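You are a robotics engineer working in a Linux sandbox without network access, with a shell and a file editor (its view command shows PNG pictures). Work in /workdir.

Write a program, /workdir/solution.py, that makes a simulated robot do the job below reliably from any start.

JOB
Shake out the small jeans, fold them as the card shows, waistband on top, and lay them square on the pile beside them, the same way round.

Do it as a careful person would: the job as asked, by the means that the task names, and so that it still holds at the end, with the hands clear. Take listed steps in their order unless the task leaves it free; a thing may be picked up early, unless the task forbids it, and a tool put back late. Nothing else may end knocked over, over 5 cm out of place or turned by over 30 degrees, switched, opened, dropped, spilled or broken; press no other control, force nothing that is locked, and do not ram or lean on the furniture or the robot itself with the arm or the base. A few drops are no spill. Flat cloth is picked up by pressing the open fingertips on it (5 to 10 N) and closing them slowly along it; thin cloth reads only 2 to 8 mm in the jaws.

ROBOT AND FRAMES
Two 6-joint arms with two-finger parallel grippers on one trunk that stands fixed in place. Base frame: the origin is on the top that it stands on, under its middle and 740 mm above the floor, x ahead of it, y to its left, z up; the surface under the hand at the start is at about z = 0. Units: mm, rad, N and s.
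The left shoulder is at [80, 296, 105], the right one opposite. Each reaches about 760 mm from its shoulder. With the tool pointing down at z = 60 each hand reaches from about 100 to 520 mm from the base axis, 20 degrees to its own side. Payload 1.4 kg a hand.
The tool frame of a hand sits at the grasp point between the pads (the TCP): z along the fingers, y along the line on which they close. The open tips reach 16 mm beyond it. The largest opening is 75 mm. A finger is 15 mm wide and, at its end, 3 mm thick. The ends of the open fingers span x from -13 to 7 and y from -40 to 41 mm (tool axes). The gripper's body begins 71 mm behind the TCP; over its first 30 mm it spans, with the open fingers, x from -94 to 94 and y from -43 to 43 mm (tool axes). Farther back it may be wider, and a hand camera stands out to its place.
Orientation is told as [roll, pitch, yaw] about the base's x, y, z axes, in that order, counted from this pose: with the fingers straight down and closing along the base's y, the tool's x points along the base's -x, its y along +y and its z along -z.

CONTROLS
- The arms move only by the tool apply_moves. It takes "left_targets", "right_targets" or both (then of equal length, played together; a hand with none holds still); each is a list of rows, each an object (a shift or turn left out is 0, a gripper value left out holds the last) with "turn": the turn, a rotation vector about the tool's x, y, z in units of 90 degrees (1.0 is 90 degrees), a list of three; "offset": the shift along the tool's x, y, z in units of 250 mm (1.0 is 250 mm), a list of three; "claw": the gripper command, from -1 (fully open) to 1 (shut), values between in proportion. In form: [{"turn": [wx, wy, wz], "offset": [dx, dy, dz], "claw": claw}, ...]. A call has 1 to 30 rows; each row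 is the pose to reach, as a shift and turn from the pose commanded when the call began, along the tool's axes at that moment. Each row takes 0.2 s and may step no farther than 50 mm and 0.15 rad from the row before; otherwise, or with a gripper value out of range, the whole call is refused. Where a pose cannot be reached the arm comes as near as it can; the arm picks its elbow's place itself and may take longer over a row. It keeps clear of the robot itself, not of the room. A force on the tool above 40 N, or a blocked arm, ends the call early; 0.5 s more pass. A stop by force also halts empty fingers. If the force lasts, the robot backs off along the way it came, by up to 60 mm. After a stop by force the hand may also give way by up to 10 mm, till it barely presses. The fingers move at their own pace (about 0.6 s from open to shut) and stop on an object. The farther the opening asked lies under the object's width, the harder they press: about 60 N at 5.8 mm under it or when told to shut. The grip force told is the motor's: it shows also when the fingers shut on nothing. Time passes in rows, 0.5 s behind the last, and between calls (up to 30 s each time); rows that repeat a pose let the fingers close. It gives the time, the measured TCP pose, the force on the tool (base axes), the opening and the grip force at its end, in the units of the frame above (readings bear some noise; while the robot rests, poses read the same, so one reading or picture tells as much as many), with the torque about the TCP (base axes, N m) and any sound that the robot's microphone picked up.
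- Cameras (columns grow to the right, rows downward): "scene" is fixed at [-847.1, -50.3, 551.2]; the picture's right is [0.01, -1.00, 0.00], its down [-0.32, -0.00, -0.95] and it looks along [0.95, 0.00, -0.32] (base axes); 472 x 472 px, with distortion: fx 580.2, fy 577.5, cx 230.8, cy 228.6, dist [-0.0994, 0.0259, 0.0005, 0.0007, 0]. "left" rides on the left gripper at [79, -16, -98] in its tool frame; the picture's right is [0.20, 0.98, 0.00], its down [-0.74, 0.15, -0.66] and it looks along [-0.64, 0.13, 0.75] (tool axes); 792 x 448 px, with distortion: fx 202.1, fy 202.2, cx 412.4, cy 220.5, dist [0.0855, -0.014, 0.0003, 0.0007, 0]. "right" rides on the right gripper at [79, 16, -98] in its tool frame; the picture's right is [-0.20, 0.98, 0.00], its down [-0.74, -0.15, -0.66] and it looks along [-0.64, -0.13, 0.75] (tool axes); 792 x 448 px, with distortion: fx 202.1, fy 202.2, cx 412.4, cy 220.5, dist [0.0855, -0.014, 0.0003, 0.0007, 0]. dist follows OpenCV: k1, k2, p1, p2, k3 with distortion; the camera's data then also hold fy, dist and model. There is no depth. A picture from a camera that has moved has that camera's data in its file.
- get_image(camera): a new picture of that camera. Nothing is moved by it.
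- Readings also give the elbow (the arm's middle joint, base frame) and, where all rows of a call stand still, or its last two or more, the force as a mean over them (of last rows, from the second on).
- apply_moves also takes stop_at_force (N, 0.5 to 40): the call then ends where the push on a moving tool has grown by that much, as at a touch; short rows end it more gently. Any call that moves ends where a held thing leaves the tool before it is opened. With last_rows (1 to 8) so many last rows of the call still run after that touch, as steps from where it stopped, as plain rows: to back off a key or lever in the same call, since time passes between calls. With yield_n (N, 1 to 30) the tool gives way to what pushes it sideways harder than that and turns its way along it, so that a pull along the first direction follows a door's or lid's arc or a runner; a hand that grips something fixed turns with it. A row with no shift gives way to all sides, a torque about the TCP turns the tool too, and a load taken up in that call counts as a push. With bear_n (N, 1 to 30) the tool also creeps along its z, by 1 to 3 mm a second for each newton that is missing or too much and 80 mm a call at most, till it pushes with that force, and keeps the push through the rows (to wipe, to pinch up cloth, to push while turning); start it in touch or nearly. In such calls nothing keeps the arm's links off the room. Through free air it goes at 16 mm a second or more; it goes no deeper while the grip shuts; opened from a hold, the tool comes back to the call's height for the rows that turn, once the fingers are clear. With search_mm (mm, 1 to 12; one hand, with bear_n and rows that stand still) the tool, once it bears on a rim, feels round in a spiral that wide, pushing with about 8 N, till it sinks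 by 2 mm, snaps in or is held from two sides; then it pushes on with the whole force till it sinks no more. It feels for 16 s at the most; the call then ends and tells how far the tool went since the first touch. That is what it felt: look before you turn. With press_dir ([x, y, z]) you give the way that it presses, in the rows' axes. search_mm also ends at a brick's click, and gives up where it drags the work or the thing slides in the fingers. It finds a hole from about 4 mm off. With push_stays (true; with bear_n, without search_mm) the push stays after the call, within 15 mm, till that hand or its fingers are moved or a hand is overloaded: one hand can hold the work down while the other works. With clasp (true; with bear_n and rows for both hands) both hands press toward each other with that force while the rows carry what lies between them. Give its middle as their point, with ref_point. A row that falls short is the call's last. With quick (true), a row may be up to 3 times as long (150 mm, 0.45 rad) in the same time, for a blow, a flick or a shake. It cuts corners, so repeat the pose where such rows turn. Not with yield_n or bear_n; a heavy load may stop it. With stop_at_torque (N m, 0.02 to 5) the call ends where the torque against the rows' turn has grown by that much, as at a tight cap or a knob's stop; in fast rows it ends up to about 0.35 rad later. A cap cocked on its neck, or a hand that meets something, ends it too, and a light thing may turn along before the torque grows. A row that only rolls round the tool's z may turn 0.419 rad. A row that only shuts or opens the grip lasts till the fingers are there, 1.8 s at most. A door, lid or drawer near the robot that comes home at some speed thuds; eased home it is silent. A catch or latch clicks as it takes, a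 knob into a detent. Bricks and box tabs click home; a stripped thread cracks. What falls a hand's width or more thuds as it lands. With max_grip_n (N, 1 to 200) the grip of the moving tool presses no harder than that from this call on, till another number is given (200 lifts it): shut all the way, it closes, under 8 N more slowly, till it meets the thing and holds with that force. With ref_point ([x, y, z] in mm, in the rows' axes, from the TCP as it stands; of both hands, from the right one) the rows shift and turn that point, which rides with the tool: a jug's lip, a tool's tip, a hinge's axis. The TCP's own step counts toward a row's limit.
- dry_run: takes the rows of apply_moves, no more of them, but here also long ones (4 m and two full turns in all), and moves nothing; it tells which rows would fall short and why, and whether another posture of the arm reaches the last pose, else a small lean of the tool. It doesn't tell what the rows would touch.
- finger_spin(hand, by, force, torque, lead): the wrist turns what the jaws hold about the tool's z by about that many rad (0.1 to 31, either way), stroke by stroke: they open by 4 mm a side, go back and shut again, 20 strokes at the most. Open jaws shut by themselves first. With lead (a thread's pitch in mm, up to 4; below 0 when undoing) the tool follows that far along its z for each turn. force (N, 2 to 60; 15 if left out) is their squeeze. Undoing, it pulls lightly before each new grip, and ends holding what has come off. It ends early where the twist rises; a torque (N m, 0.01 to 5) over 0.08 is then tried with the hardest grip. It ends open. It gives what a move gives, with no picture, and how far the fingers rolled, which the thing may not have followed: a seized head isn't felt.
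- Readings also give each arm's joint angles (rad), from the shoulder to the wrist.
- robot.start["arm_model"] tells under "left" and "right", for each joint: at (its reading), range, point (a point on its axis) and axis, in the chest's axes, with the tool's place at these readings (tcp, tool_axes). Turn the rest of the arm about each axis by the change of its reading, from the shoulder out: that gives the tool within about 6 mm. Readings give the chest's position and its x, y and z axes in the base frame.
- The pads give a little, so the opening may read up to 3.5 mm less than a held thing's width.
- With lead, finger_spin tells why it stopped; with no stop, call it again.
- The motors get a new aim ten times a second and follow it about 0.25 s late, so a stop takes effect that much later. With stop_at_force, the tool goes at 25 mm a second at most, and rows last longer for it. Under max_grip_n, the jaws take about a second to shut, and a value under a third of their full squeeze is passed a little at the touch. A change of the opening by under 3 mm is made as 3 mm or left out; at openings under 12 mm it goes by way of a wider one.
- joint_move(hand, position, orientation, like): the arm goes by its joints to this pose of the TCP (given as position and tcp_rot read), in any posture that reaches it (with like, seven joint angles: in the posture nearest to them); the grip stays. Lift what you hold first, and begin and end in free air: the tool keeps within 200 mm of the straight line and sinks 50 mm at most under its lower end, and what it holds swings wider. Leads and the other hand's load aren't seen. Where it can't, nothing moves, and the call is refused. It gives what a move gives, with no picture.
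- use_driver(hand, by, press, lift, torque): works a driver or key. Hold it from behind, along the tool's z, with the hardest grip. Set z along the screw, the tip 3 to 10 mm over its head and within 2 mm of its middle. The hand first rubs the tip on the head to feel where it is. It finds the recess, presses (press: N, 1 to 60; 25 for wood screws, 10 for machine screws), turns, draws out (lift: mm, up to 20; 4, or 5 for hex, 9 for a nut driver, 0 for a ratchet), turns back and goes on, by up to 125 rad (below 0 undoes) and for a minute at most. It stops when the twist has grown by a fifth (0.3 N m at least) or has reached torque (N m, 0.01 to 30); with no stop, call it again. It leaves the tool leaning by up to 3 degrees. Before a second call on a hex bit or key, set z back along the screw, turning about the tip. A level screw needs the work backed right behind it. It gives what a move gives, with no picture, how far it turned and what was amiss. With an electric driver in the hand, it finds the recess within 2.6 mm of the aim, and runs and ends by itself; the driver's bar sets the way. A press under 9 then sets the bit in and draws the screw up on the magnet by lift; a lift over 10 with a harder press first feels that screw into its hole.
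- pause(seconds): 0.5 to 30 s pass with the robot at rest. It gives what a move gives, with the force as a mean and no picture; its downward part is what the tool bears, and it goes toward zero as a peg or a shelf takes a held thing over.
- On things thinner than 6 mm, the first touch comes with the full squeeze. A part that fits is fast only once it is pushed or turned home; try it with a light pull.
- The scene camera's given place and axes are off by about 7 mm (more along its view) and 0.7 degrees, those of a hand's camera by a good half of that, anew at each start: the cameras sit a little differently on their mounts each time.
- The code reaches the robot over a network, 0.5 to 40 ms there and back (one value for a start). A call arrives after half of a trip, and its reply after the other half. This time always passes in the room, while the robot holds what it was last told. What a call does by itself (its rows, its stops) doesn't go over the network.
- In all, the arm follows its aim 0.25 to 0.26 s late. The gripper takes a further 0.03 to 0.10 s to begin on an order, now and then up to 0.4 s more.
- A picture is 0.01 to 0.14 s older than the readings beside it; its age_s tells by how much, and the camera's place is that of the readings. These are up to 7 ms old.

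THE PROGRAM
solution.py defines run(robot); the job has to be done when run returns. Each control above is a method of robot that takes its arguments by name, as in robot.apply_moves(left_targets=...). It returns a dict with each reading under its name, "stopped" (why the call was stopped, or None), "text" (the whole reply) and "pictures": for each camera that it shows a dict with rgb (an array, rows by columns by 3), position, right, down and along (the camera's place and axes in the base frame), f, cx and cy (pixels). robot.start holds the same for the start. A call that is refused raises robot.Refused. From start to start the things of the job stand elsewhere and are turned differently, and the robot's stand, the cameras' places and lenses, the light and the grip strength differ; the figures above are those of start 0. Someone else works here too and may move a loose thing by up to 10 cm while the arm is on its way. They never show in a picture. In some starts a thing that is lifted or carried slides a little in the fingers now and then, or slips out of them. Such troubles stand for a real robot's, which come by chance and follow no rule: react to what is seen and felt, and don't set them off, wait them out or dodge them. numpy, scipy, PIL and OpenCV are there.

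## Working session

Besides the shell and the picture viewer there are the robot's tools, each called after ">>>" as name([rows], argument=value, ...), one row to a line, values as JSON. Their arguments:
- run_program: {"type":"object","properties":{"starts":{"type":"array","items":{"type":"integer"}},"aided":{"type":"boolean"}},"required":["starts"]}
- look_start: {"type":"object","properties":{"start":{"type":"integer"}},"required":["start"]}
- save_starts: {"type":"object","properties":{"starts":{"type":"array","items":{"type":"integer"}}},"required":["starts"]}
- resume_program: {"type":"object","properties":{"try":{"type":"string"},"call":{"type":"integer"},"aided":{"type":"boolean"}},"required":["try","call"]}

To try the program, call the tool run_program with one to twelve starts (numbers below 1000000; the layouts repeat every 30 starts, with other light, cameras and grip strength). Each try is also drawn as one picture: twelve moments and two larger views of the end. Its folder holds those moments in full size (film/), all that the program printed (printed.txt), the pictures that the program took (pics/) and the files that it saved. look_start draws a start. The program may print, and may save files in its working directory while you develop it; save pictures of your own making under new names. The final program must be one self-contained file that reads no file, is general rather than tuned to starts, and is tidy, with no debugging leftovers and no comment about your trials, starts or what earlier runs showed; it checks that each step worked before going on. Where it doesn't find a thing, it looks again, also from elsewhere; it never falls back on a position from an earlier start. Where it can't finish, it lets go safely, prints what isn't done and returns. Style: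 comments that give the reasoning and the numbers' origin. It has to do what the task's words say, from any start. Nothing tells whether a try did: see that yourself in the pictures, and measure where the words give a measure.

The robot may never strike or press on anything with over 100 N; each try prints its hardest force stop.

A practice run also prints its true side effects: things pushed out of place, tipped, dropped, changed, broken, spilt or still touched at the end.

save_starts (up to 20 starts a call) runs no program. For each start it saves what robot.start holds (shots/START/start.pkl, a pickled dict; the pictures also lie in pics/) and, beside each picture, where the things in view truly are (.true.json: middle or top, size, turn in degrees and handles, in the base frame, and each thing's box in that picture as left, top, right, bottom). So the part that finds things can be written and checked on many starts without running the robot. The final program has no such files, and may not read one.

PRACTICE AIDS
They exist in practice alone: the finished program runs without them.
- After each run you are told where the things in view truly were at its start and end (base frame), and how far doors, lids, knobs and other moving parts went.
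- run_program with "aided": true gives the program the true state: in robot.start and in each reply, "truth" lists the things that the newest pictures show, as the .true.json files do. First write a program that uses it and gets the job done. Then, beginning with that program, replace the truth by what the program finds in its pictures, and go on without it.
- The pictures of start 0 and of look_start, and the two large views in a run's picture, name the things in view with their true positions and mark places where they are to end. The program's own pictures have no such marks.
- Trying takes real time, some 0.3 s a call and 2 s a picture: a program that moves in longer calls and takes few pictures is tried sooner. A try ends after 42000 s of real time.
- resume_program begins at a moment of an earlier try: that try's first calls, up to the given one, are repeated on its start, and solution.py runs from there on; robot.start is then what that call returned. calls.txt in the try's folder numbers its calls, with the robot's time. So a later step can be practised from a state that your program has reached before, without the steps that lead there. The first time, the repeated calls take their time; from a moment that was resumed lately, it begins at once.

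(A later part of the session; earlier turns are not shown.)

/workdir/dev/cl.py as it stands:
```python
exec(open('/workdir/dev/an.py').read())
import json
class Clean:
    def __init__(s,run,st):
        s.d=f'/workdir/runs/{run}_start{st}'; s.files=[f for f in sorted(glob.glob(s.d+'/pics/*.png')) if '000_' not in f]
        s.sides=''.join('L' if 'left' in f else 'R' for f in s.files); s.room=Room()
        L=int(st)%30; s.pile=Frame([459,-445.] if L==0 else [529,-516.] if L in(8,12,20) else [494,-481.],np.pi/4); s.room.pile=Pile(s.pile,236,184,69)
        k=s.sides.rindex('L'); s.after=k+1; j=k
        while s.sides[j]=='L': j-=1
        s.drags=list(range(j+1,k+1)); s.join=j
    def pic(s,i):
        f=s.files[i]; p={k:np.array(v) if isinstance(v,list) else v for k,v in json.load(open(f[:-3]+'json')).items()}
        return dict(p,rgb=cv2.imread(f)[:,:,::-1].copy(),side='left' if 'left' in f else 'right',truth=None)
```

>>> run_program(starts=[2244,2275,2306,2337,2368,2399,2430,2461,2492,2523,2554,2585])

```text
start 2244: the program ran to its end; ended at 226 s after 120 calls; force stops 0; side effects: none; picture: runs/053_start2244/film.png
truly, at the start (base frame, mm): small jeans middle [217.0, -162.0, 19.0], its own corners (two of the hem, then the upper outer ends) [[269.0, -448.0, 10.0], [316.0, -172.0, 5.0], [305.0, -179.0, 8.0], [201.0, -122.0, 2.0]], the middle of its top edge [279.0, -87.0, 3.0], 39% lying open; folded small jeans middle [494.0, -481.0, 64.0], turned -45.0 degrees; jeans folding card middle [530.0, -110.0, 133.0], turned -50.0 degrees; folded small jeans middle [484.0, -484.0, 39.0], turned -44.0 degrees; folded small jeans middle [495.0, -481.0, 13.0], turned -46.0 degrees
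truly, at the end (base frame, mm): small jeans middle [502.0, -476.0, 91.0], its own corners (two of the hem, then the upper outer ends) [[446.0, -470.0, 84.0], [457.0, -465.0, 83.0], [550.0, -372.0, 110.0], [540.0, -381.0, 100.0]], the middle of its top edge [631.0, -443.0, 88.0], 24% lying open; folded small jeans middle [494.0, -481.0, 64.0], turned -45.0 degrees; folded small jeans middle [484.0, -484.0, 39.0], turned -44.0 degrees; folded small jeans middle [495.0, -481.0, 13.0], turned -46.0 degrees

start 2275: the program ran to its end; ended at 247 s after 123 calls; force stops 0; side effects: none; picture: runs/053_start2275/film.png
truly, at the start (base frame, mm): small jeans middle [253.0, -143.0, 19.0], its own corners (two of the hem, then the upper outer ends) [[298.0, -430.0, 10.0], [351.0, -156.0, 5.0], [341.0, -162.0, 8.0], [239.0, -102.0, 2.0]], the middle of its top edge [317.0, -69.0, 3.0], 39% lying open; folded small jeans middle [494.0, -481.0, 64.0], turned -45.0 degrees; folded small jeans middle [484.0, -484.0, 39.0], turned -44.0 degrees; folded small jeans middle [495.0, -481.0, 13.0], turned -46.0 degrees; jeans folding card middle [540.0, -47.0, 133.0], turned -50.0 degrees
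truly, at the end (base frame, mm): small jeans middle [509.0, -479.0, 92.0], its own corners (two of the hem, then the upper outer ends) [[434.0, -492.0, 79.0], [448.0, -495.0, 84.0], [558.0, -379.0, 106.0], [535.0, -373.0, 102.0]], the middle of its top edge [637.0, -434.0, 93.0], 23% lying open; folded small jeans middle [494.0, -481.0, 64.0], turned -45.0 degrees; folded small jeans middle [484.0, -484.0, 39.0], turned -44.0 degrees; folded small jeans middle [495.0, -481.0, 13.0], turned -46.0 degrees

start 2306: the program ran to its end; ended at 268 s after 129 calls; force stops 0; side effects: none; picture: runs/053_start2306/film.png
truly, at the start (base frame, mm): small jeans middle [200.0, -177.0, 19.0], its own corners (two of the hem, then the upper outer ends) [[151.0, -464.0, 10.0], [288.0, -220.0, 5.0], [276.0, -223.0, 8.0], [198.0, -134.0, 2.0]], the middle of its top edge [283.0, -127.0, 3.0], 39% lying open; folded small jeans middle [494.0, -481.0, 64.0], turned -45.0 degrees; folded small jeans middle [484.0, -484.0, 39.0], turned -44.0 degrees; folded small jeans middle [495.0, -481.0, 13.0], turned -46.0 degrees; jeans folding card middle [545.0, -67.0, 133.0], turned -41.0 degrees
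truly, at the end (base frame, mm): small jeans middle [495.0, -483.0, 91.0], its own corners (two of the hem, then the upper outer ends) [[417.0, -482.0, 79.0], [425.0, -501.0, 79.0], [541.0, -383.0, 110.0], [529.0, -383.0, 102.0]], the middle of its top edge [625.0, -445.0, 97.0], 23% lying open; folded small jeans middle [494.0, -481.0, 64.0], turned -45.0 degrees; folded small jeans middle [484.0, -484.0, 39.0], turned -44.0 degrees; folded small jeans middle [495.0, -481.0, 13.0], turned -46.0 degrees

start 2337: the program ran to its end; ended at 252 s after 129 calls; force stops 0; side effects: none; picture: runs/053_start2337/film.png
truly, at the start (base frame, mm): small jeans middle [196.0, -109.0, 19.0], its own corners (two of the hem, then the upper outer ends) [[179.0, -400.0, 10.0], [289.0, -143.0, 5.0], [277.0, -147.0, 8.0], [190.0, -67.0, 2.0]], the middle of its top edge [274.0, -51.0, 3.0], 39% lying open; folded small jeans middle [494.0, -481.0, 64.0], turned -45.0 degrees; folded small jeans middle [484.0, -484.0, 39.0], turned -44.0 degrees; folded small jeans middle [495.0, -481.0, 13.0], turned -46.0 degrees; jeans folding card middle [436.0, 13.0, 133.0], turned -57.0 degrees
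truly, at the end (base frame, mm): small jeans middle [505.0, -475.0, 92.0], its own corners (two of the hem, then the upper outer ends) [[448.0, -495.0, 79.0], [435.0, -487.0, 79.0], [556.0, -383.0, 106.0], [541.0, -388.0, 99.0]], the middle of its top edge [631.0, -448.0, 91.0], 22% lying open; folded small jeans middle [494.0, -481.0, 64.0], turned -45.0 degrees; folded small jeans middle [484.0, -484.0, 39.0], turned -44.0 degrees; folded small jeans middle [495.0, -481.0, 13.0], turned -46.0 degrees; jeans folding card middle [436.0, 13.0, 133.0], turned -57.0 degrees

start 2368: the program ran to its end; ended at 223 s after 110 calls; force stops 0; side effects: none; picture: runs/053_start2368/film.png
truly, at the start (base frame, mm): small jeans middle [241.0, -109.0, 19.0], its own corners (two of the hem, then the upper outer ends) [[214.0, -399.0, 10.0], [333.0, -146.0, 5.0], [321.0, -149.0, 8.0], [236.0, -67.0, 2.0]], the middle of its top edge [321.0, -54.0, 3.0], 39% lying open; folded small jeans middle [494.0, -481.0, 64.0], turned -45.0 degrees; folded small jeans middle [484.0, -484.0, 39.0], turned -44.0 degrees; jeans folding card middle [411.0, 52.0, 133.0], turned -36.0 degrees; folded small jeans middle [495.0, -481.0, 13.0], turned -46.0 degrees
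truly, at the end (base frame, mm): small jeans middle [497.0, -468.0, 92.0], its own corners (two of the hem, then the upper outer ends) [[432.0, -481.0, 79.0], [429.0, -479.0, 81.0], [559.0, -365.0, 108.0], [550.0, -373.0, 98.0]], the middle of its top edge [635.0, -438.0, 90.0], 23% lying open; folded small jeans middle [494.0, -481.0, 64.0], turned -45.0 degrees; folded small jeans middle [484.0, -484.0, 39.0], turned -44.0 degrees; folded small jeans middle [495.0, -481.0, 13.0], turned -46.0 degrees; jeans folding card middle [411.0, 52.0, 133.0], turned -36.0 degrees

start 2399: the program ran to its end; ended at 275 s after 140 calls; force stops 0; side effects: none; picture: runs/053_start2399/film.png
truly, at the start (base frame, mm): small jeans middle [236.0, -154.0, 19.0], its own corners (two of the hem, then the upper outer ends) [[158.0, -435.0, 10.0], [319.0, -207.0, 5.0], [307.0, -208.0, 8.0], [239.0, -111.0, 2.0]], the middle of its top edge [324.0, -114.0, 3.0], 39% lying open; folded small jeans middle [494.0, -481.0, 64.0], turned -45.0 degrees; folded small jeans middle [484.0, -484.0, 39.0], turned -44.0 degrees; jeans folding card middle [394.0, 41.0, 133.0], turned -39.0 degrees; folded small jeans middle [495.0, -481.0, 13.0], turned -46.0 degrees
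truly, at the end (base frame, mm): small jeans middle [502.0, -469.0, 92.0], its own corners (two of the hem, then the upper outer ends) [[463.0, -457.0, 78.0], [451.0, -464.0, 83.0], [562.0, -375.0, 108.0], [529.0, -392.0, 100.0]], the middle of its top edge [624.0, -438.0, 91.0], 23% lying open; folded small jeans middle [494.0, -481.0, 64.0], turned -45.0 degrees; folded small jeans middle [484.0, -484.0, 39.0], turned -44.0 degrees; folded small jeans middle [495.0, -481.0, 13.0], turned -46.0 degrees; jeans folding card middle [394.0, 41.0, 133.0], turned -39.0 degrees

start 2430: the program ran to its end; ended at 227 s after 116 calls; force stops 0; side effects: none; picture: runs/053_start2430/film.png
truly, at the start (base frame, mm): small jeans middle [211.0, -97.0, 19.0], its own corners (two of the hem, then the upper outer ends) [[241.0, -387.0, 9.0], [308.0, -116.0, 5.0], [297.0, -121.0, 8.0], [198.0, -57.0, 2.0]], the middle of its top edge [279.0, -27.0, 3.0], 39% lying open; folded small jeans middle [459.0, -445.0, 64.0], turned -45.0 degrees; folded small jeans middle [449.0, -448.0, 39.0], turned -44.0 degrees; folded small jeans middle [460.0, -445.0, 13.0], turned -46.0 degrees; jeans folding card middle [509.0, -61.0, 133.0], turned -51.0 degrees
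truly, at the end (base frame, mm): small jeans middle [464.0, -440.0, 94.0], its own corners (two of the hem, then the upper outer ends) [[395.0, -443.0, 80.0], [405.0, -467.0, 80.0], [527.0, -341.0, 111.0], [514.0, -364.0, 97.0]], the middle of its top edge [561.0, -410.0, 79.0], 23% lying open; folded small jeans middle [459.0, -445.0, 64.0], turned -45.0 degrees; folded small jeans middle [449.0, -448.0, 39.0], turned -44.0 degrees; folded small jeans middle [460.0, -445.0, 13.0], turned -46.0 degrees; jeans folding card middle [509.0, -61.0, 133.0], turned -51.0 degrees

start 2461: the program ran to its end; ended at 272 s after 133 calls; force stops 0; side effects: none; picture: runs/053_start2461/film.png
truly, at the start (base frame, mm): small jeans middle [201.0, -115.0, 19.0], its own corners (two of the hem, then the upper outer ends) [[120.0, -395.0, 10.0], [284.0, -168.0, 5.0], [272.0, -169.0, 8.0], [204.0, -72.0, 2.0]], the middle of its top edge [290.0, -75.0, 3.0], 39% lying open; folded small jeans middle [494.0, -481.0, 64.0], turned -45.0 degrees; folded small jeans middle [484.0, -484.0, 39.0], turned -44.0 degrees; folded small jeans middle [495.0, -481.0, 13.0], turned -46.0 degrees; jeans folding card middle [471.0, 2.0, 133.0], turned -46.0 degrees
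truly, at the end (base frame, mm): small jeans middle [491.0, -470.0, 93.0], its own corners (two of the hem, then the upper outer ends) [[416.0, -471.0, 79.0], [427.0, -493.0, 79.0], [526.0, -356.0, 113.0], [536.0, -366.0, 96.0]], the middle of its top edge [609.0, -429.0, 111.0], 21% lying open; folded small jeans middle [494.0, -481.0, 64.0], turned -45.0 degrees; folded small jeans middle [484.0, -484.0, 39.0], turned -44.0 degrees; folded small jeans middle [495.0, -481.0, 13.0], turned -46.0 degrees; jeans folding card middle [471.0, 2.0, 133.0], turned -46.0 degrees

start 2492: the program ran to its end; ended at 220 s after 116 calls; force stops 0; side effects: none; picture: runs/053_start2492/film.png
truly, at the start (base frame, mm): small jeans middle [198.0, -84.0, 19.0], its own corners (two of the hem, then the upper outer ends) [[123.0, -365.0, 10.0], [282.0, -135.0, 5.0], [270.0, -137.0, 8.0], [200.0, -41.0, 2.0]], the middle of its top edge [286.0, -42.0, 3.0], 39% lying open; folded small jeans middle [494.0, -481.0, 64.0], turned -45.0 degrees; folded small jeans middle [484.0, -484.0, 39.0], turned -44.0 degrees; folded small jeans middle [495.0, -481.0, 13.0], turned -46.0 degrees; jeans folding card middle [465.0, 30.0, 133.0], turned -46.0 degrees
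truly, at the end (base frame, mm): small jeans middle [500.0, -474.0, 91.0], its own corners (two of the hem, then the upper outer ends) [[445.0, -493.0, 79.0], [441.0, -485.0, 83.0], [549.0, -371.0, 111.0], [543.0, -380.0, 99.0]], the middle of its top edge [634.0, -445.0, 90.0], 23% lying open; folded small jeans middle [494.0, -481.0, 64.0], turned -45.0 degrees; folded small jeans middle [484.0, -484.0, 39.0], turned -44.0 degrees; folded small jeans middle [495.0, -481.0, 13.0], turned -46.0 degrees; jeans folding card middle [465.0, 30.0, 133.0], turned -46.0 degrees

start 2523: the program ran to its end; ended at 226 s after 118 calls; force stops 0; side effects: none; picture: runs/053_start2523/film.png
truly, at the start (base frame, mm): small jeans middle [235.0, -140.0, 19.0], its own corners (two of the hem, then the upper outer ends) [[274.0, -428.0, 10.0], [332.0, -155.0, 5.0], [322.0, -161.0, 8.0], [221.0, -99.0, 2.0]], the middle of its top edge [300.0, -68.0, 3.0], 39% lying open; folded small jeans middle [494.0, -481.0, 64.0], turned -45.0 degrees; folded small jeans middle [484.0, -484.0, 39.0], turned -44.0 degrees; folded small jeans middle [495.0, -481.0, 13.0], turned -46.0 degrees; jeans folding card middle [386.0, 21.0, 133.0], turned -43.0 degrees
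truly, at the end (base frame, mm): small jeans middle [505.0, -480.0, 92.0], its own corners (two of the hem, then the upper outer ends) [[438.0, -508.0, 79.0], [453.0, -501.0, 83.0], [555.0, -372.0, 110.0], [539.0, -380.0, 99.0]], the middle of its top edge [630.0, -443.0, 92.0], 23% lying open; folded small jeans middle [494.0, -481.0, 64.0], turned -45.0 degrees; folded small jeans middle [484.0, -484.0, 39.0], turned -44.0 degrees; folded small jeans middle [495.0, -481.0, 13.0], turned -46.0 degrees; jeans folding card middle [391.0, 27.0, 133.0], turned -42.0 degrees

start 2554: the program ran to its end; ended at 243 s after 123 calls; force stops 0; side effects: none; picture: runs/053_start2554/film.png
truly, at the start (base frame, mm): small jeans middle [185.0, -111.0, 19.0], its own corners (two of the hem, then the upper outer ends) [[148.0, -400.0, 10.0], [275.0, -151.0, 5.0], [263.0, -154.0, 8.0], [182.0, -68.0, 2.0]], the middle of its top edge [267.0, -58.0, 3.0], 39% lying open; folded small jeans middle [494.0, -481.0, 64.0], turned -45.0 degrees; folded small jeans middle [484.0, -484.0, 39.0], turned -44.0 degrees; folded small jeans middle [495.0, -481.0, 13.0], turned -46.0 degrees; jeans folding card middle [473.0, 5.0, 133.0], turned -41.0 degrees
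truly, at the end (base frame, mm): small jeans middle [495.0, -473.0, 91.0], its own corners (two of the hem, then the upper outer ends) [[426.0, -468.0, 79.0], [428.0, -478.0, 79.0], [557.0, -370.0, 111.0], [546.0, -372.0, 101.0]], the middle of its top edge [631.0, -446.0, 84.0], 23% lying open; folded small jeans middle [494.0, -481.0, 64.0], turned -45.0 degrees; folded small jeans middle [484.0, -484.0, 39.0], turned -44.0 degrees; folded small jeans middle [495.0, -481.0, 13.0], turned -46.0 degrees; jeans folding card middle [473.0, 5.0, 133.0], turned -41.0 degrees

start 2585: the program ran to its end; ended at 236 s after 118 calls; force stops 0; side effects: none; picture: runs/053_start2585/film.png
truly, at the start (base frame, mm): small jeans middle [214.0, -103.0, 19.0], its own corners (two of the hem, then the upper outer ends) [[251.0, -392.0, 10.0], [312.0, -119.0, 5.0], [301.0, -125.0, 8.0], [200.0, -63.0, 2.0]], the middle of its top edge [280.0, -31.0, 3.0], 39% lying open; folded small jeans middle [494.0, -481.0, 64.0], turned -45.0 degrees; folded small jeans middle [484.0, -484.0, 39.0], turned -44.0 degrees; folded small jeans middle [495.0, -481.0, 13.0], turned -46.0 degrees; jeans folding card middle [491.0, -3.0, 133.0], turned -49.0 degrees
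truly, at the end (base frame, mm): small jeans middle [488.0, -481.0, 94.0], its own corners (two of the hem, then the upper outer ends) [[404.0, -484.0, 79.0], [410.0, -495.0, 82.0], [538.0, -378.0, 116.0], [521.0, -381.0, 108.0]], the middle of its top edge [615.0, -445.0, 85.0], 22% lying open; folded small jeans middle [494.0, -481.0, 64.0], turned -45.0 degrees; folded small jeans middle [484.0, -484.0, 39.0], turned -44.0 degrees; folded small jeans middle [495.0, -481.0, 13.0], turned -46.0 degrees; jeans folding card middle [491.0, -3.0, 133.0], turned -49.0 degrees
```

```bash
cd /workdir; for d in runs/053_*; do echo $d; cat $d/printed.txt; done; python3 dev/h3.py 053
```

```text
runs/053_start2244
runs/053_start2275
runs/053_start2306
runs/053_start2337
runs/053_start2368
runs/053_start2399
runs/053_start2430
runs/053_start2461
runs/053_start2492
runs/053_start2523
runs/053_start2554
runs/053_start2585
2244 pile [0, 0, 0, 238, 186] packet x [-127, 127] y [-85, 89] box [254, 178] turn [2]
2275 pile [0, 0, 0, 238, 186] packet x [-115, 134] y [-99, 89] box [244, 191] turn [7]
2306 pile [-4, 0, -2, 242, 188] packet x [-124, 118] y [-90, 88] box [239, 181] turn [5]
2337 pile [-3, -1, 0, 240, 188] packet x [-108, 128] y [-86, 88] box [238, 178] turn [1]
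2368 pile [-1, 0, 0, 240, 186] packet x [-114, 132] y [-77, 89] box [248, 168] turn [0]
2399 pile [-4, 2, 0, 238, 186] packet x [-113, 133] y [-79, 87] box [248, 168] turn [-1]
2430 pile [0, -4, 0, 240, 186] packet x [-112, 128] y [-89, 85] box [243, 177] turn [0]
2461 pile [-6, 0, 0, 238, 186] packet x [-115, 127] y [-75, 89] box [242, 168] turn [-3]
2492 pile [0, -2, 0, 238, 186] packet x [-119, 125] y [-83, 89] box [242, 178] turn [2]
2523 pile [-3, -2, 0, 240, 186] packet x [-116, 130] y [-93, 89] box [245, 188] turn [4]
2554 pile [-1, -1, 0, 240, 188] packet x [-120, 128] y [-76, 94] box [251, 173] turn [-1]
2585 pile [-9, 3, 0, 240, 188] packet x [-122, 114] y [-82, 88] box [236, 172] turn [2]
```

View /workdir/tmp/a.png

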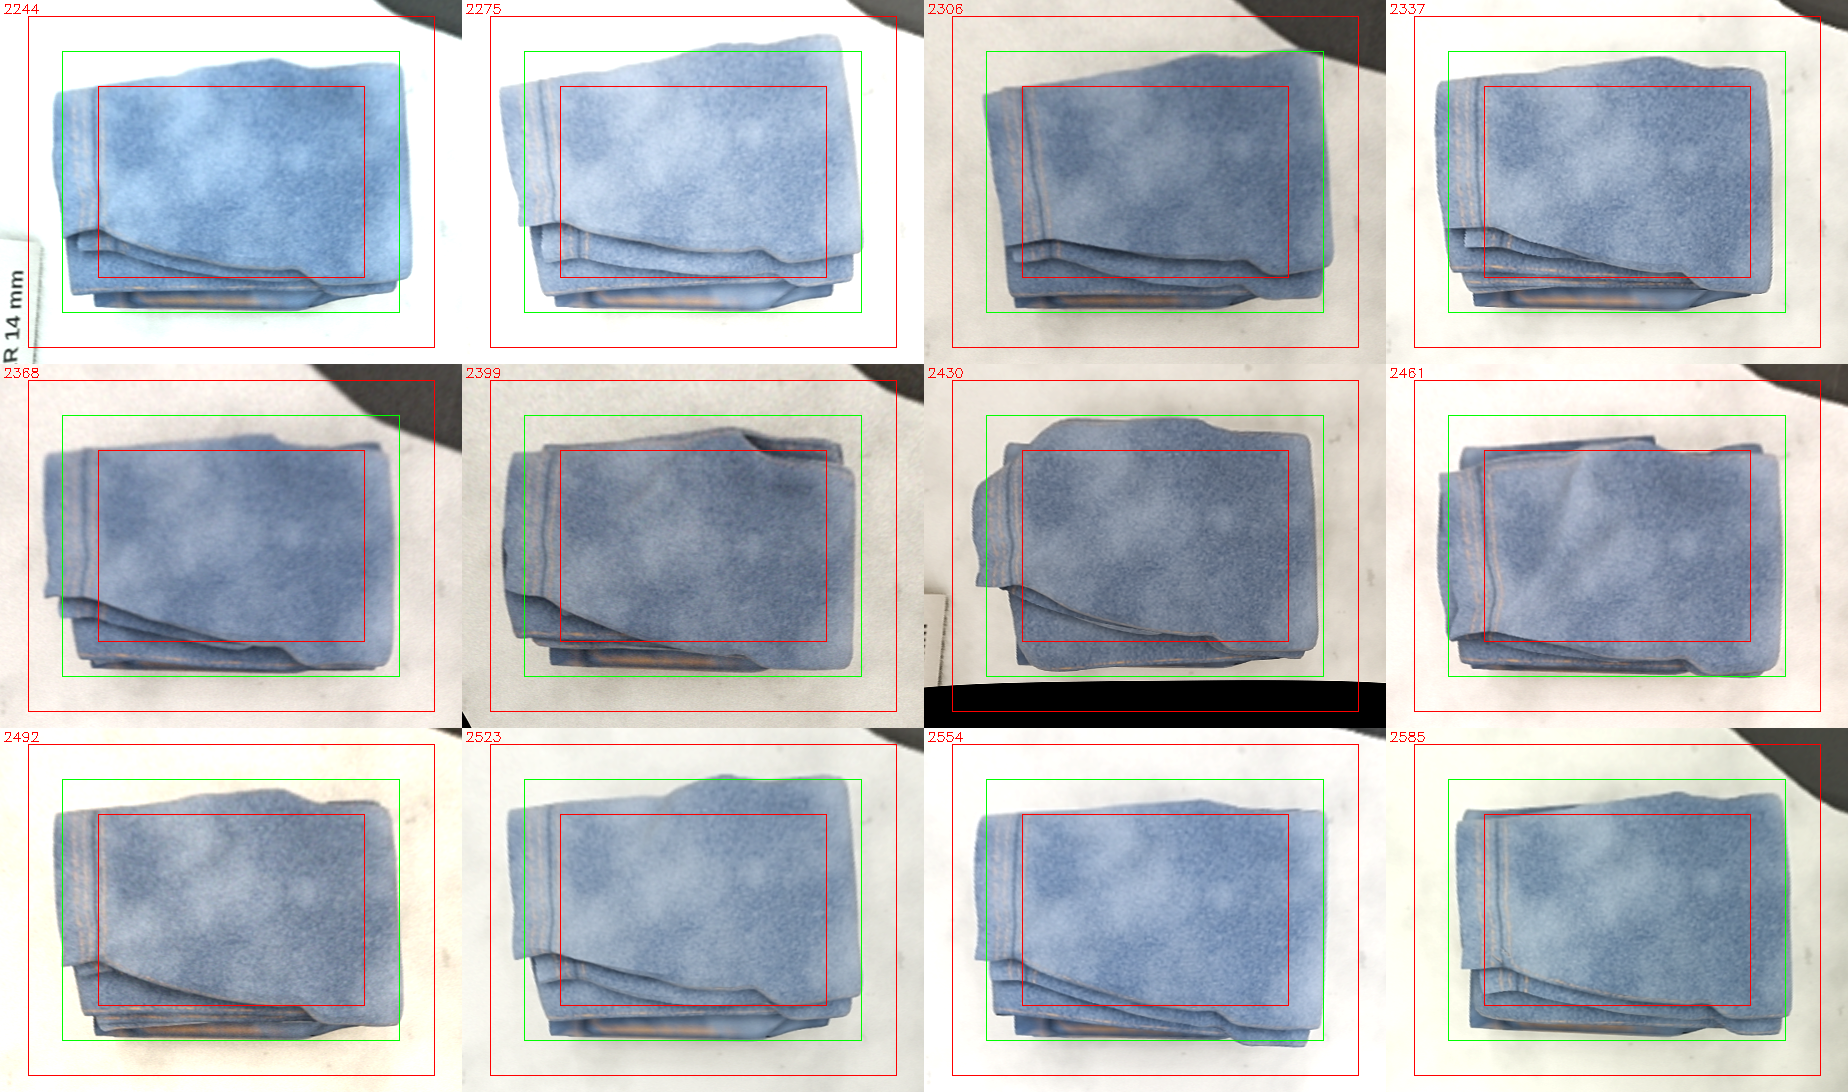

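```bash
cd /workdir; ls runs/053_start2430 runs/053_start2430/film; cat dev/h3.py | head -40
```

```text
runs/053_start2430:
calls.txt
film
film.png
pics
printed.txt
solution.py

runs/053_start2430/film:
00_0s.png
01_18s.png
02_36s.png
03_56s.png
04_75s.png
05_94s.png
06_105s.png
07_124s.png
08_150s.png
09_177s.png
10_198s.png
11_227s.png
# clean run: calibrated end view with the pile's true outline; sizes and edge offsets
exec(open('/workdir/dev/cl.py').read())
def joints_of(a,p,q0):
    f=lambda q:np.r_[a.camera_on(*a.reading_at(q))[0]-p['position'],200*(a.camera_on(*a.reading_at(q))[1]-axes_of(p)).ravel()]
    return least_squares(f,q0).x
def cal(T):
    fn=T.d.replace('runs/','tmp/cal_')+'.pkl'; a=Linkage('right')
    if os.path.exists(fn): a.bias,a.shift,a.mount,a.cast=pickle.load(open(fn,'rb')); return a
    f=T.d+'/pics/000_right.png'; p0={k:np.array(v) if isinstance(v,list) else v for k,v in json.load(open(f[:-3]+'json')).items()}; p0=dict(p0,rgb=cv2.imread(f)[:,:,::-1].copy(),side='right')
    P=[p0]+[T.pic(i) for i in range(4)]
    for p,q in zip(P,[np.array([0,.4,-.3,-.14,0,0])]+RIGHT_VIEWS): p['joints']=joints_of(a,p,np.array(q))
    calibrate(a,P); pickle.dump((a.bias,a.shift,a.mount,a.cast),open(fn,'wb')); return a
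def true_pic(T,a,i):
    p=T.pic(i); p['joints']=joints_of(a,p,np.array(RIGHT_VIEWS[1])); return dict(corrected(a,p,0.,0.,a.mount),cast=a.cast)
if __name__=='__main__':
  run=sys.argv[1]; ims=[]; S=1.4
  for st in sys.argv[2:] or starts(run):
    T=Clean(run,st); a=cal(T); T.room.card=Card(TABLE.moved(380,400),230.); T.room.pile=None
    pile=find_pile(T.room,true_pic(T,a,T.after),T.pile.origin,69.); T.room.pile=pile; p=true_pic(T,a,-1)
    pts=nearest(patches(T.room,Chart(p,100.).denim),pile.middle.origin); x,y=pile.middle.of(pts); F=find_packet(T.room,p)
    print(st,'pile',I(*T.pile.of(pile.middle.origin),np.degrees(pile.middle.angle-T.pile.angle),pile.length,pile.width),'packet x',I(np.percentile(x,[.2,99.8])),'y',I(np.percentile(y,[.2,99.8])),'box',I(box(pts)[1:]),'turn',I(np.degrees(F.angle-pile.middle.angle)))
    im=view(p,pile.middle.moved(0,0,180),(-165,165),(-130,130),100,S)
    for g,c in((0,(0,255,0)),(25,(0,0,255))): cv2.rectangle(im,(int((165-120-g)*S),int((130-93-g)*S)),(int((165+120+g)*S),int((130+93+g)*S)),c,1)
    cv2.rectangle(im,(int((165-95)*S),int((130-68)*S)),(int((165+95)*S),int((130+68)*S)),(0,0,255),1)
    ims.append((im,st))
  sheet(ims,4)
```

View /workdir/runs/053_start2430/film.png

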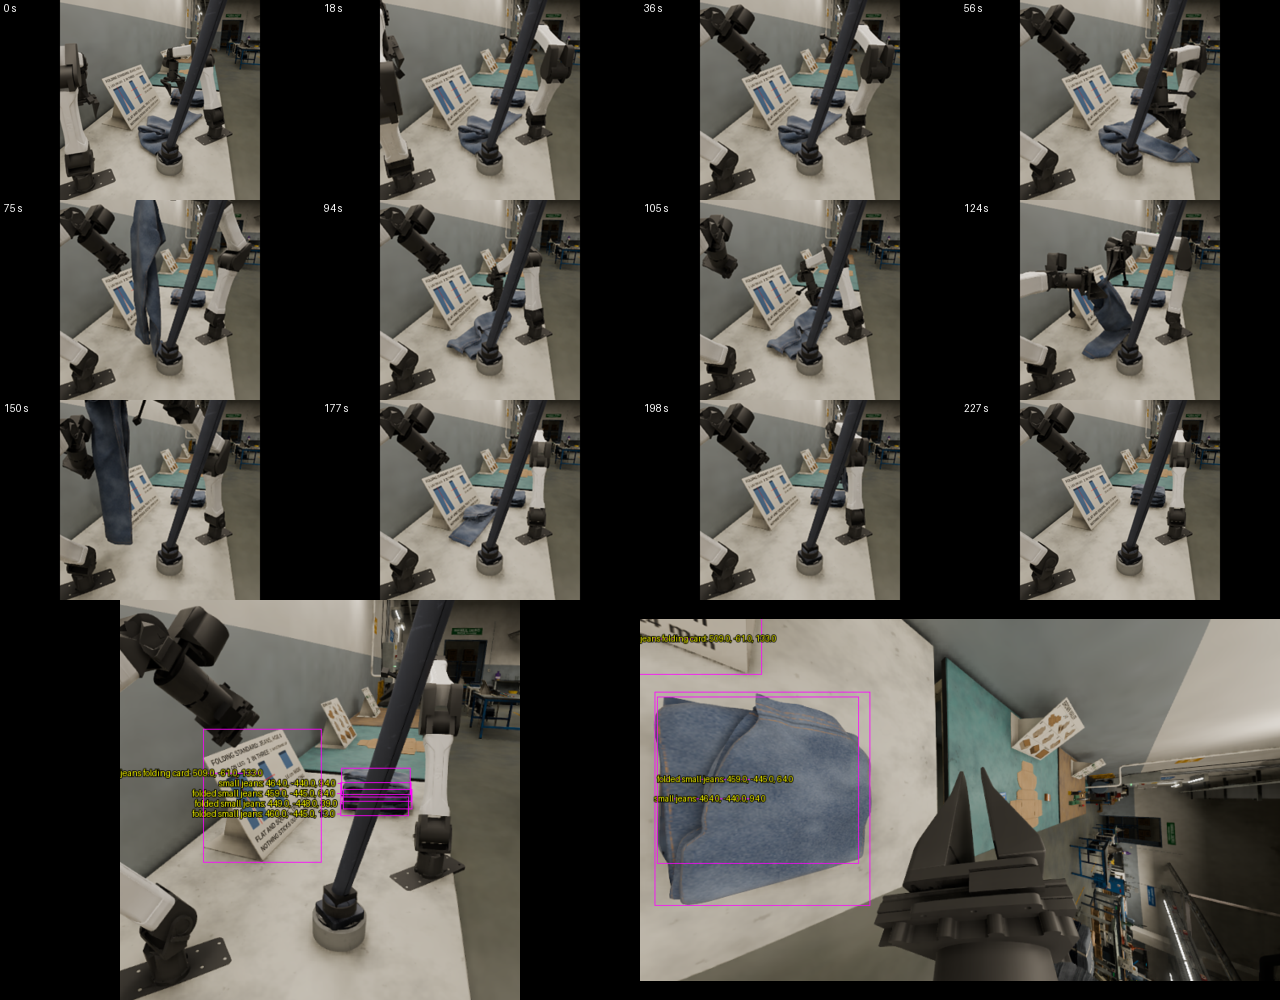

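```bash
cd /workdir; cat dev/e1.py; S=0.8 python3 dev/e1.py 053
```

```text
# clean run: last drag, fold state, end state
exec(open('/workdir/dev/cl.py').read())
run=sys.argv[1]; ims=[]; S=float(os.environ.get('S',.66))
for st in sys.argv[2:] or starts(run):
    T=Clean(run,st); print(st,T.sides[8:],len(T.drags))
    a=view(T.pic(T.drags[-1]),TABLE,(60,460),(-20,260),6,S); b=view(T.pic(T.after+1),TABLE,(60,560),(-20,260),20,S)
    c=view(T.pic(-1),T.pile.moved(0,0,180),(-165,165),(-140,140),102,S)
    ims.append((np.hstack([a,b,c]),st))
sheet(ims,2)
2244 RRRRLRRRRRRLRRRR 1
2275 RRRRLRRRRRRLLRRRR 2
2306 RRRRLRRRRLLLLRRRR 4
2337 RRRRLRRRRRLLRRRRRR 2
2368 RRRRLRRRRLRRRR 1
2399 RRRRLRRRRRRLLRRRRRRRR 2
2430 RRRRLRRRRRRLRRRR 1
2461 RRRRLRRRRRLLLLRRRR 4
2492 RRRRLRRRRRRLRRRR 1
2523 RRRRLRRRRRRLRRRR 1
2554 RRRRLRRRRRLLRRRR 2
2585 RRRRLRRRRLLRRRR 2
```

View /workdir/tmp/a.png

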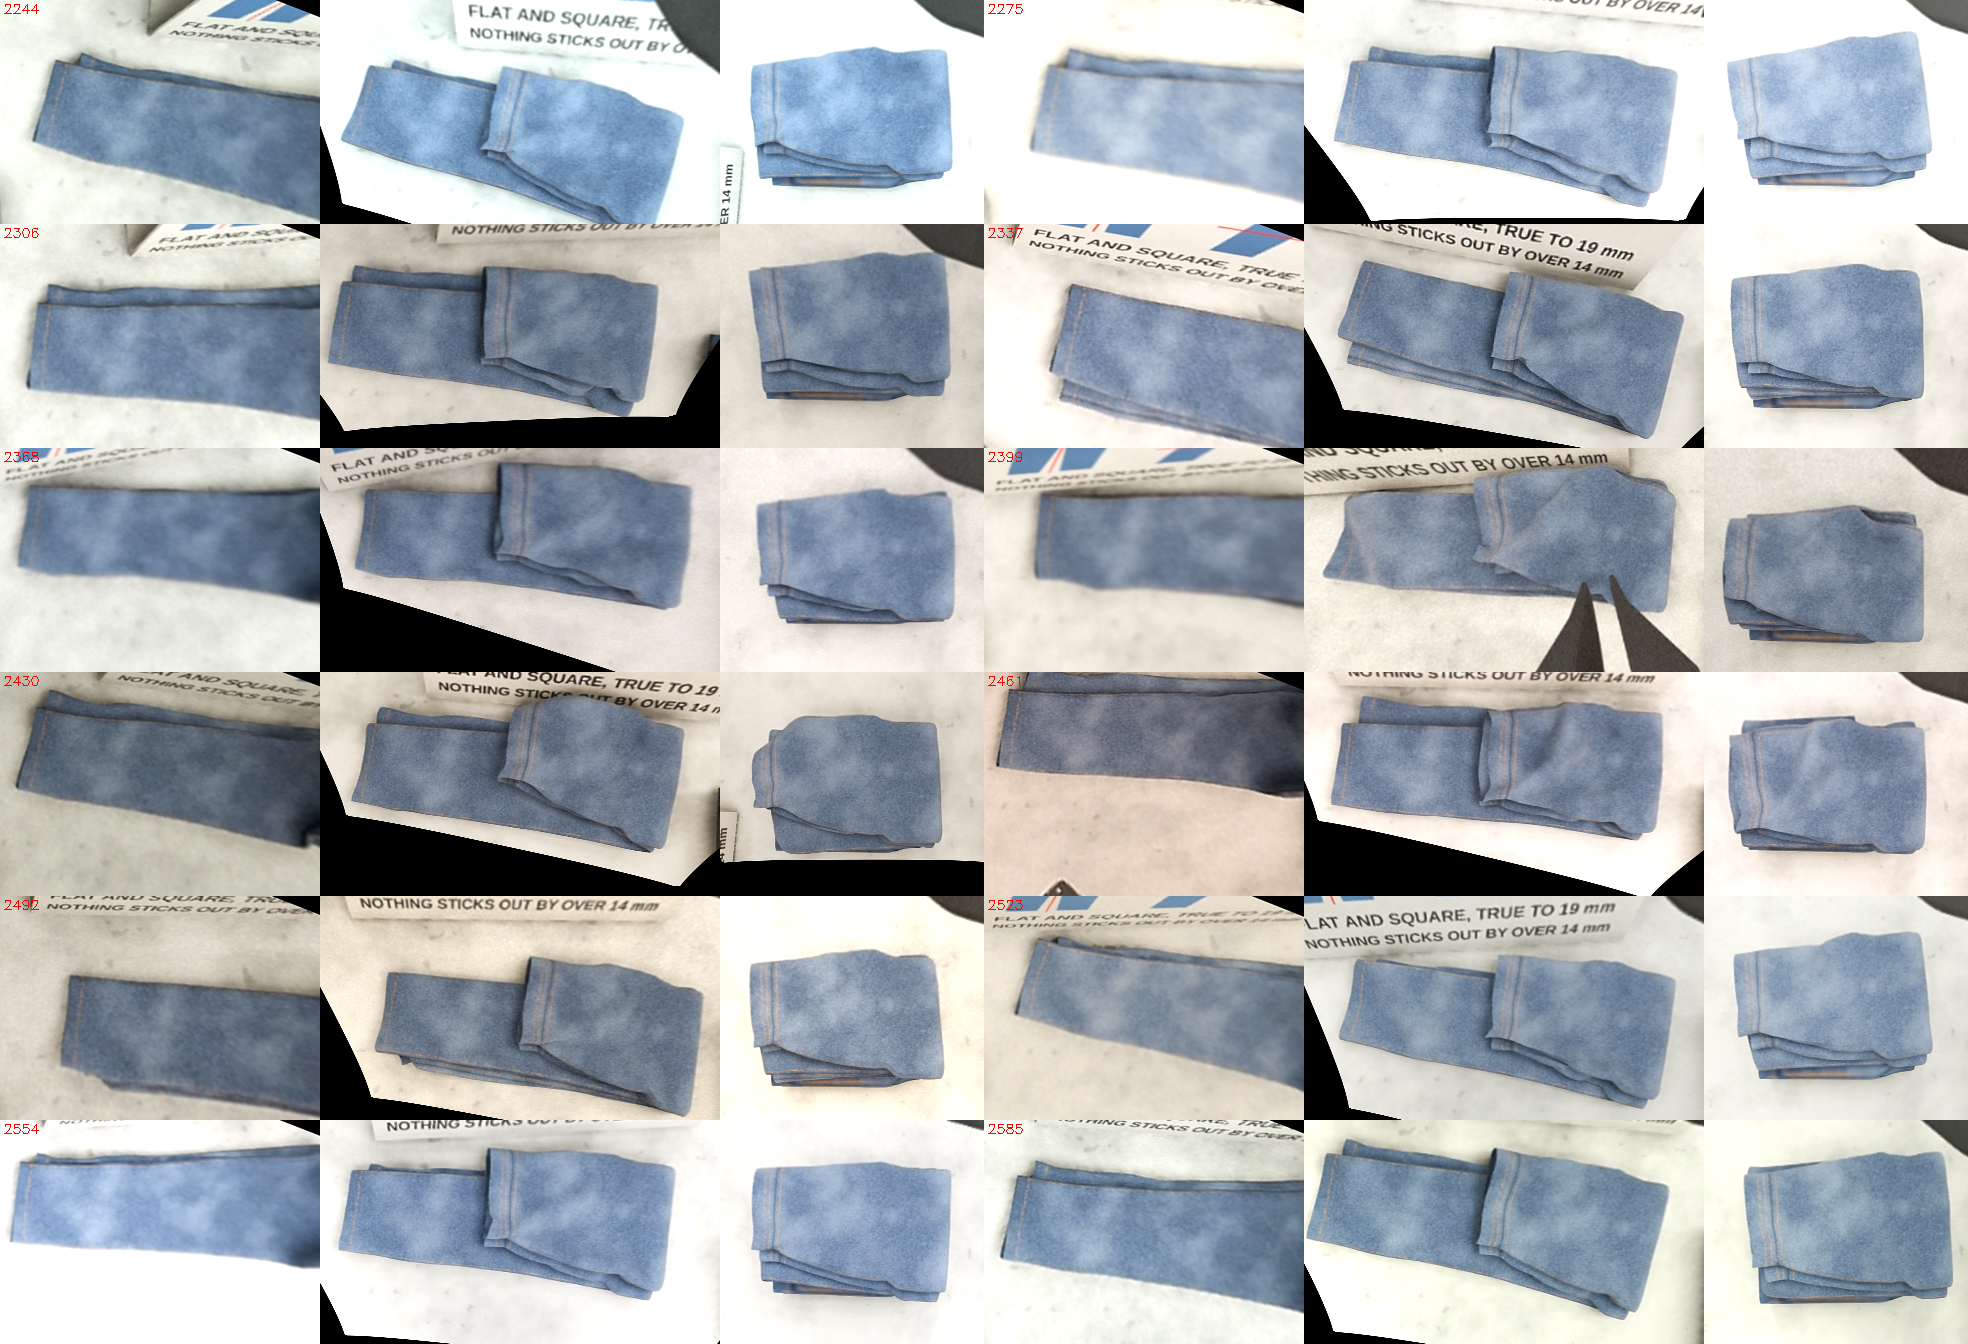

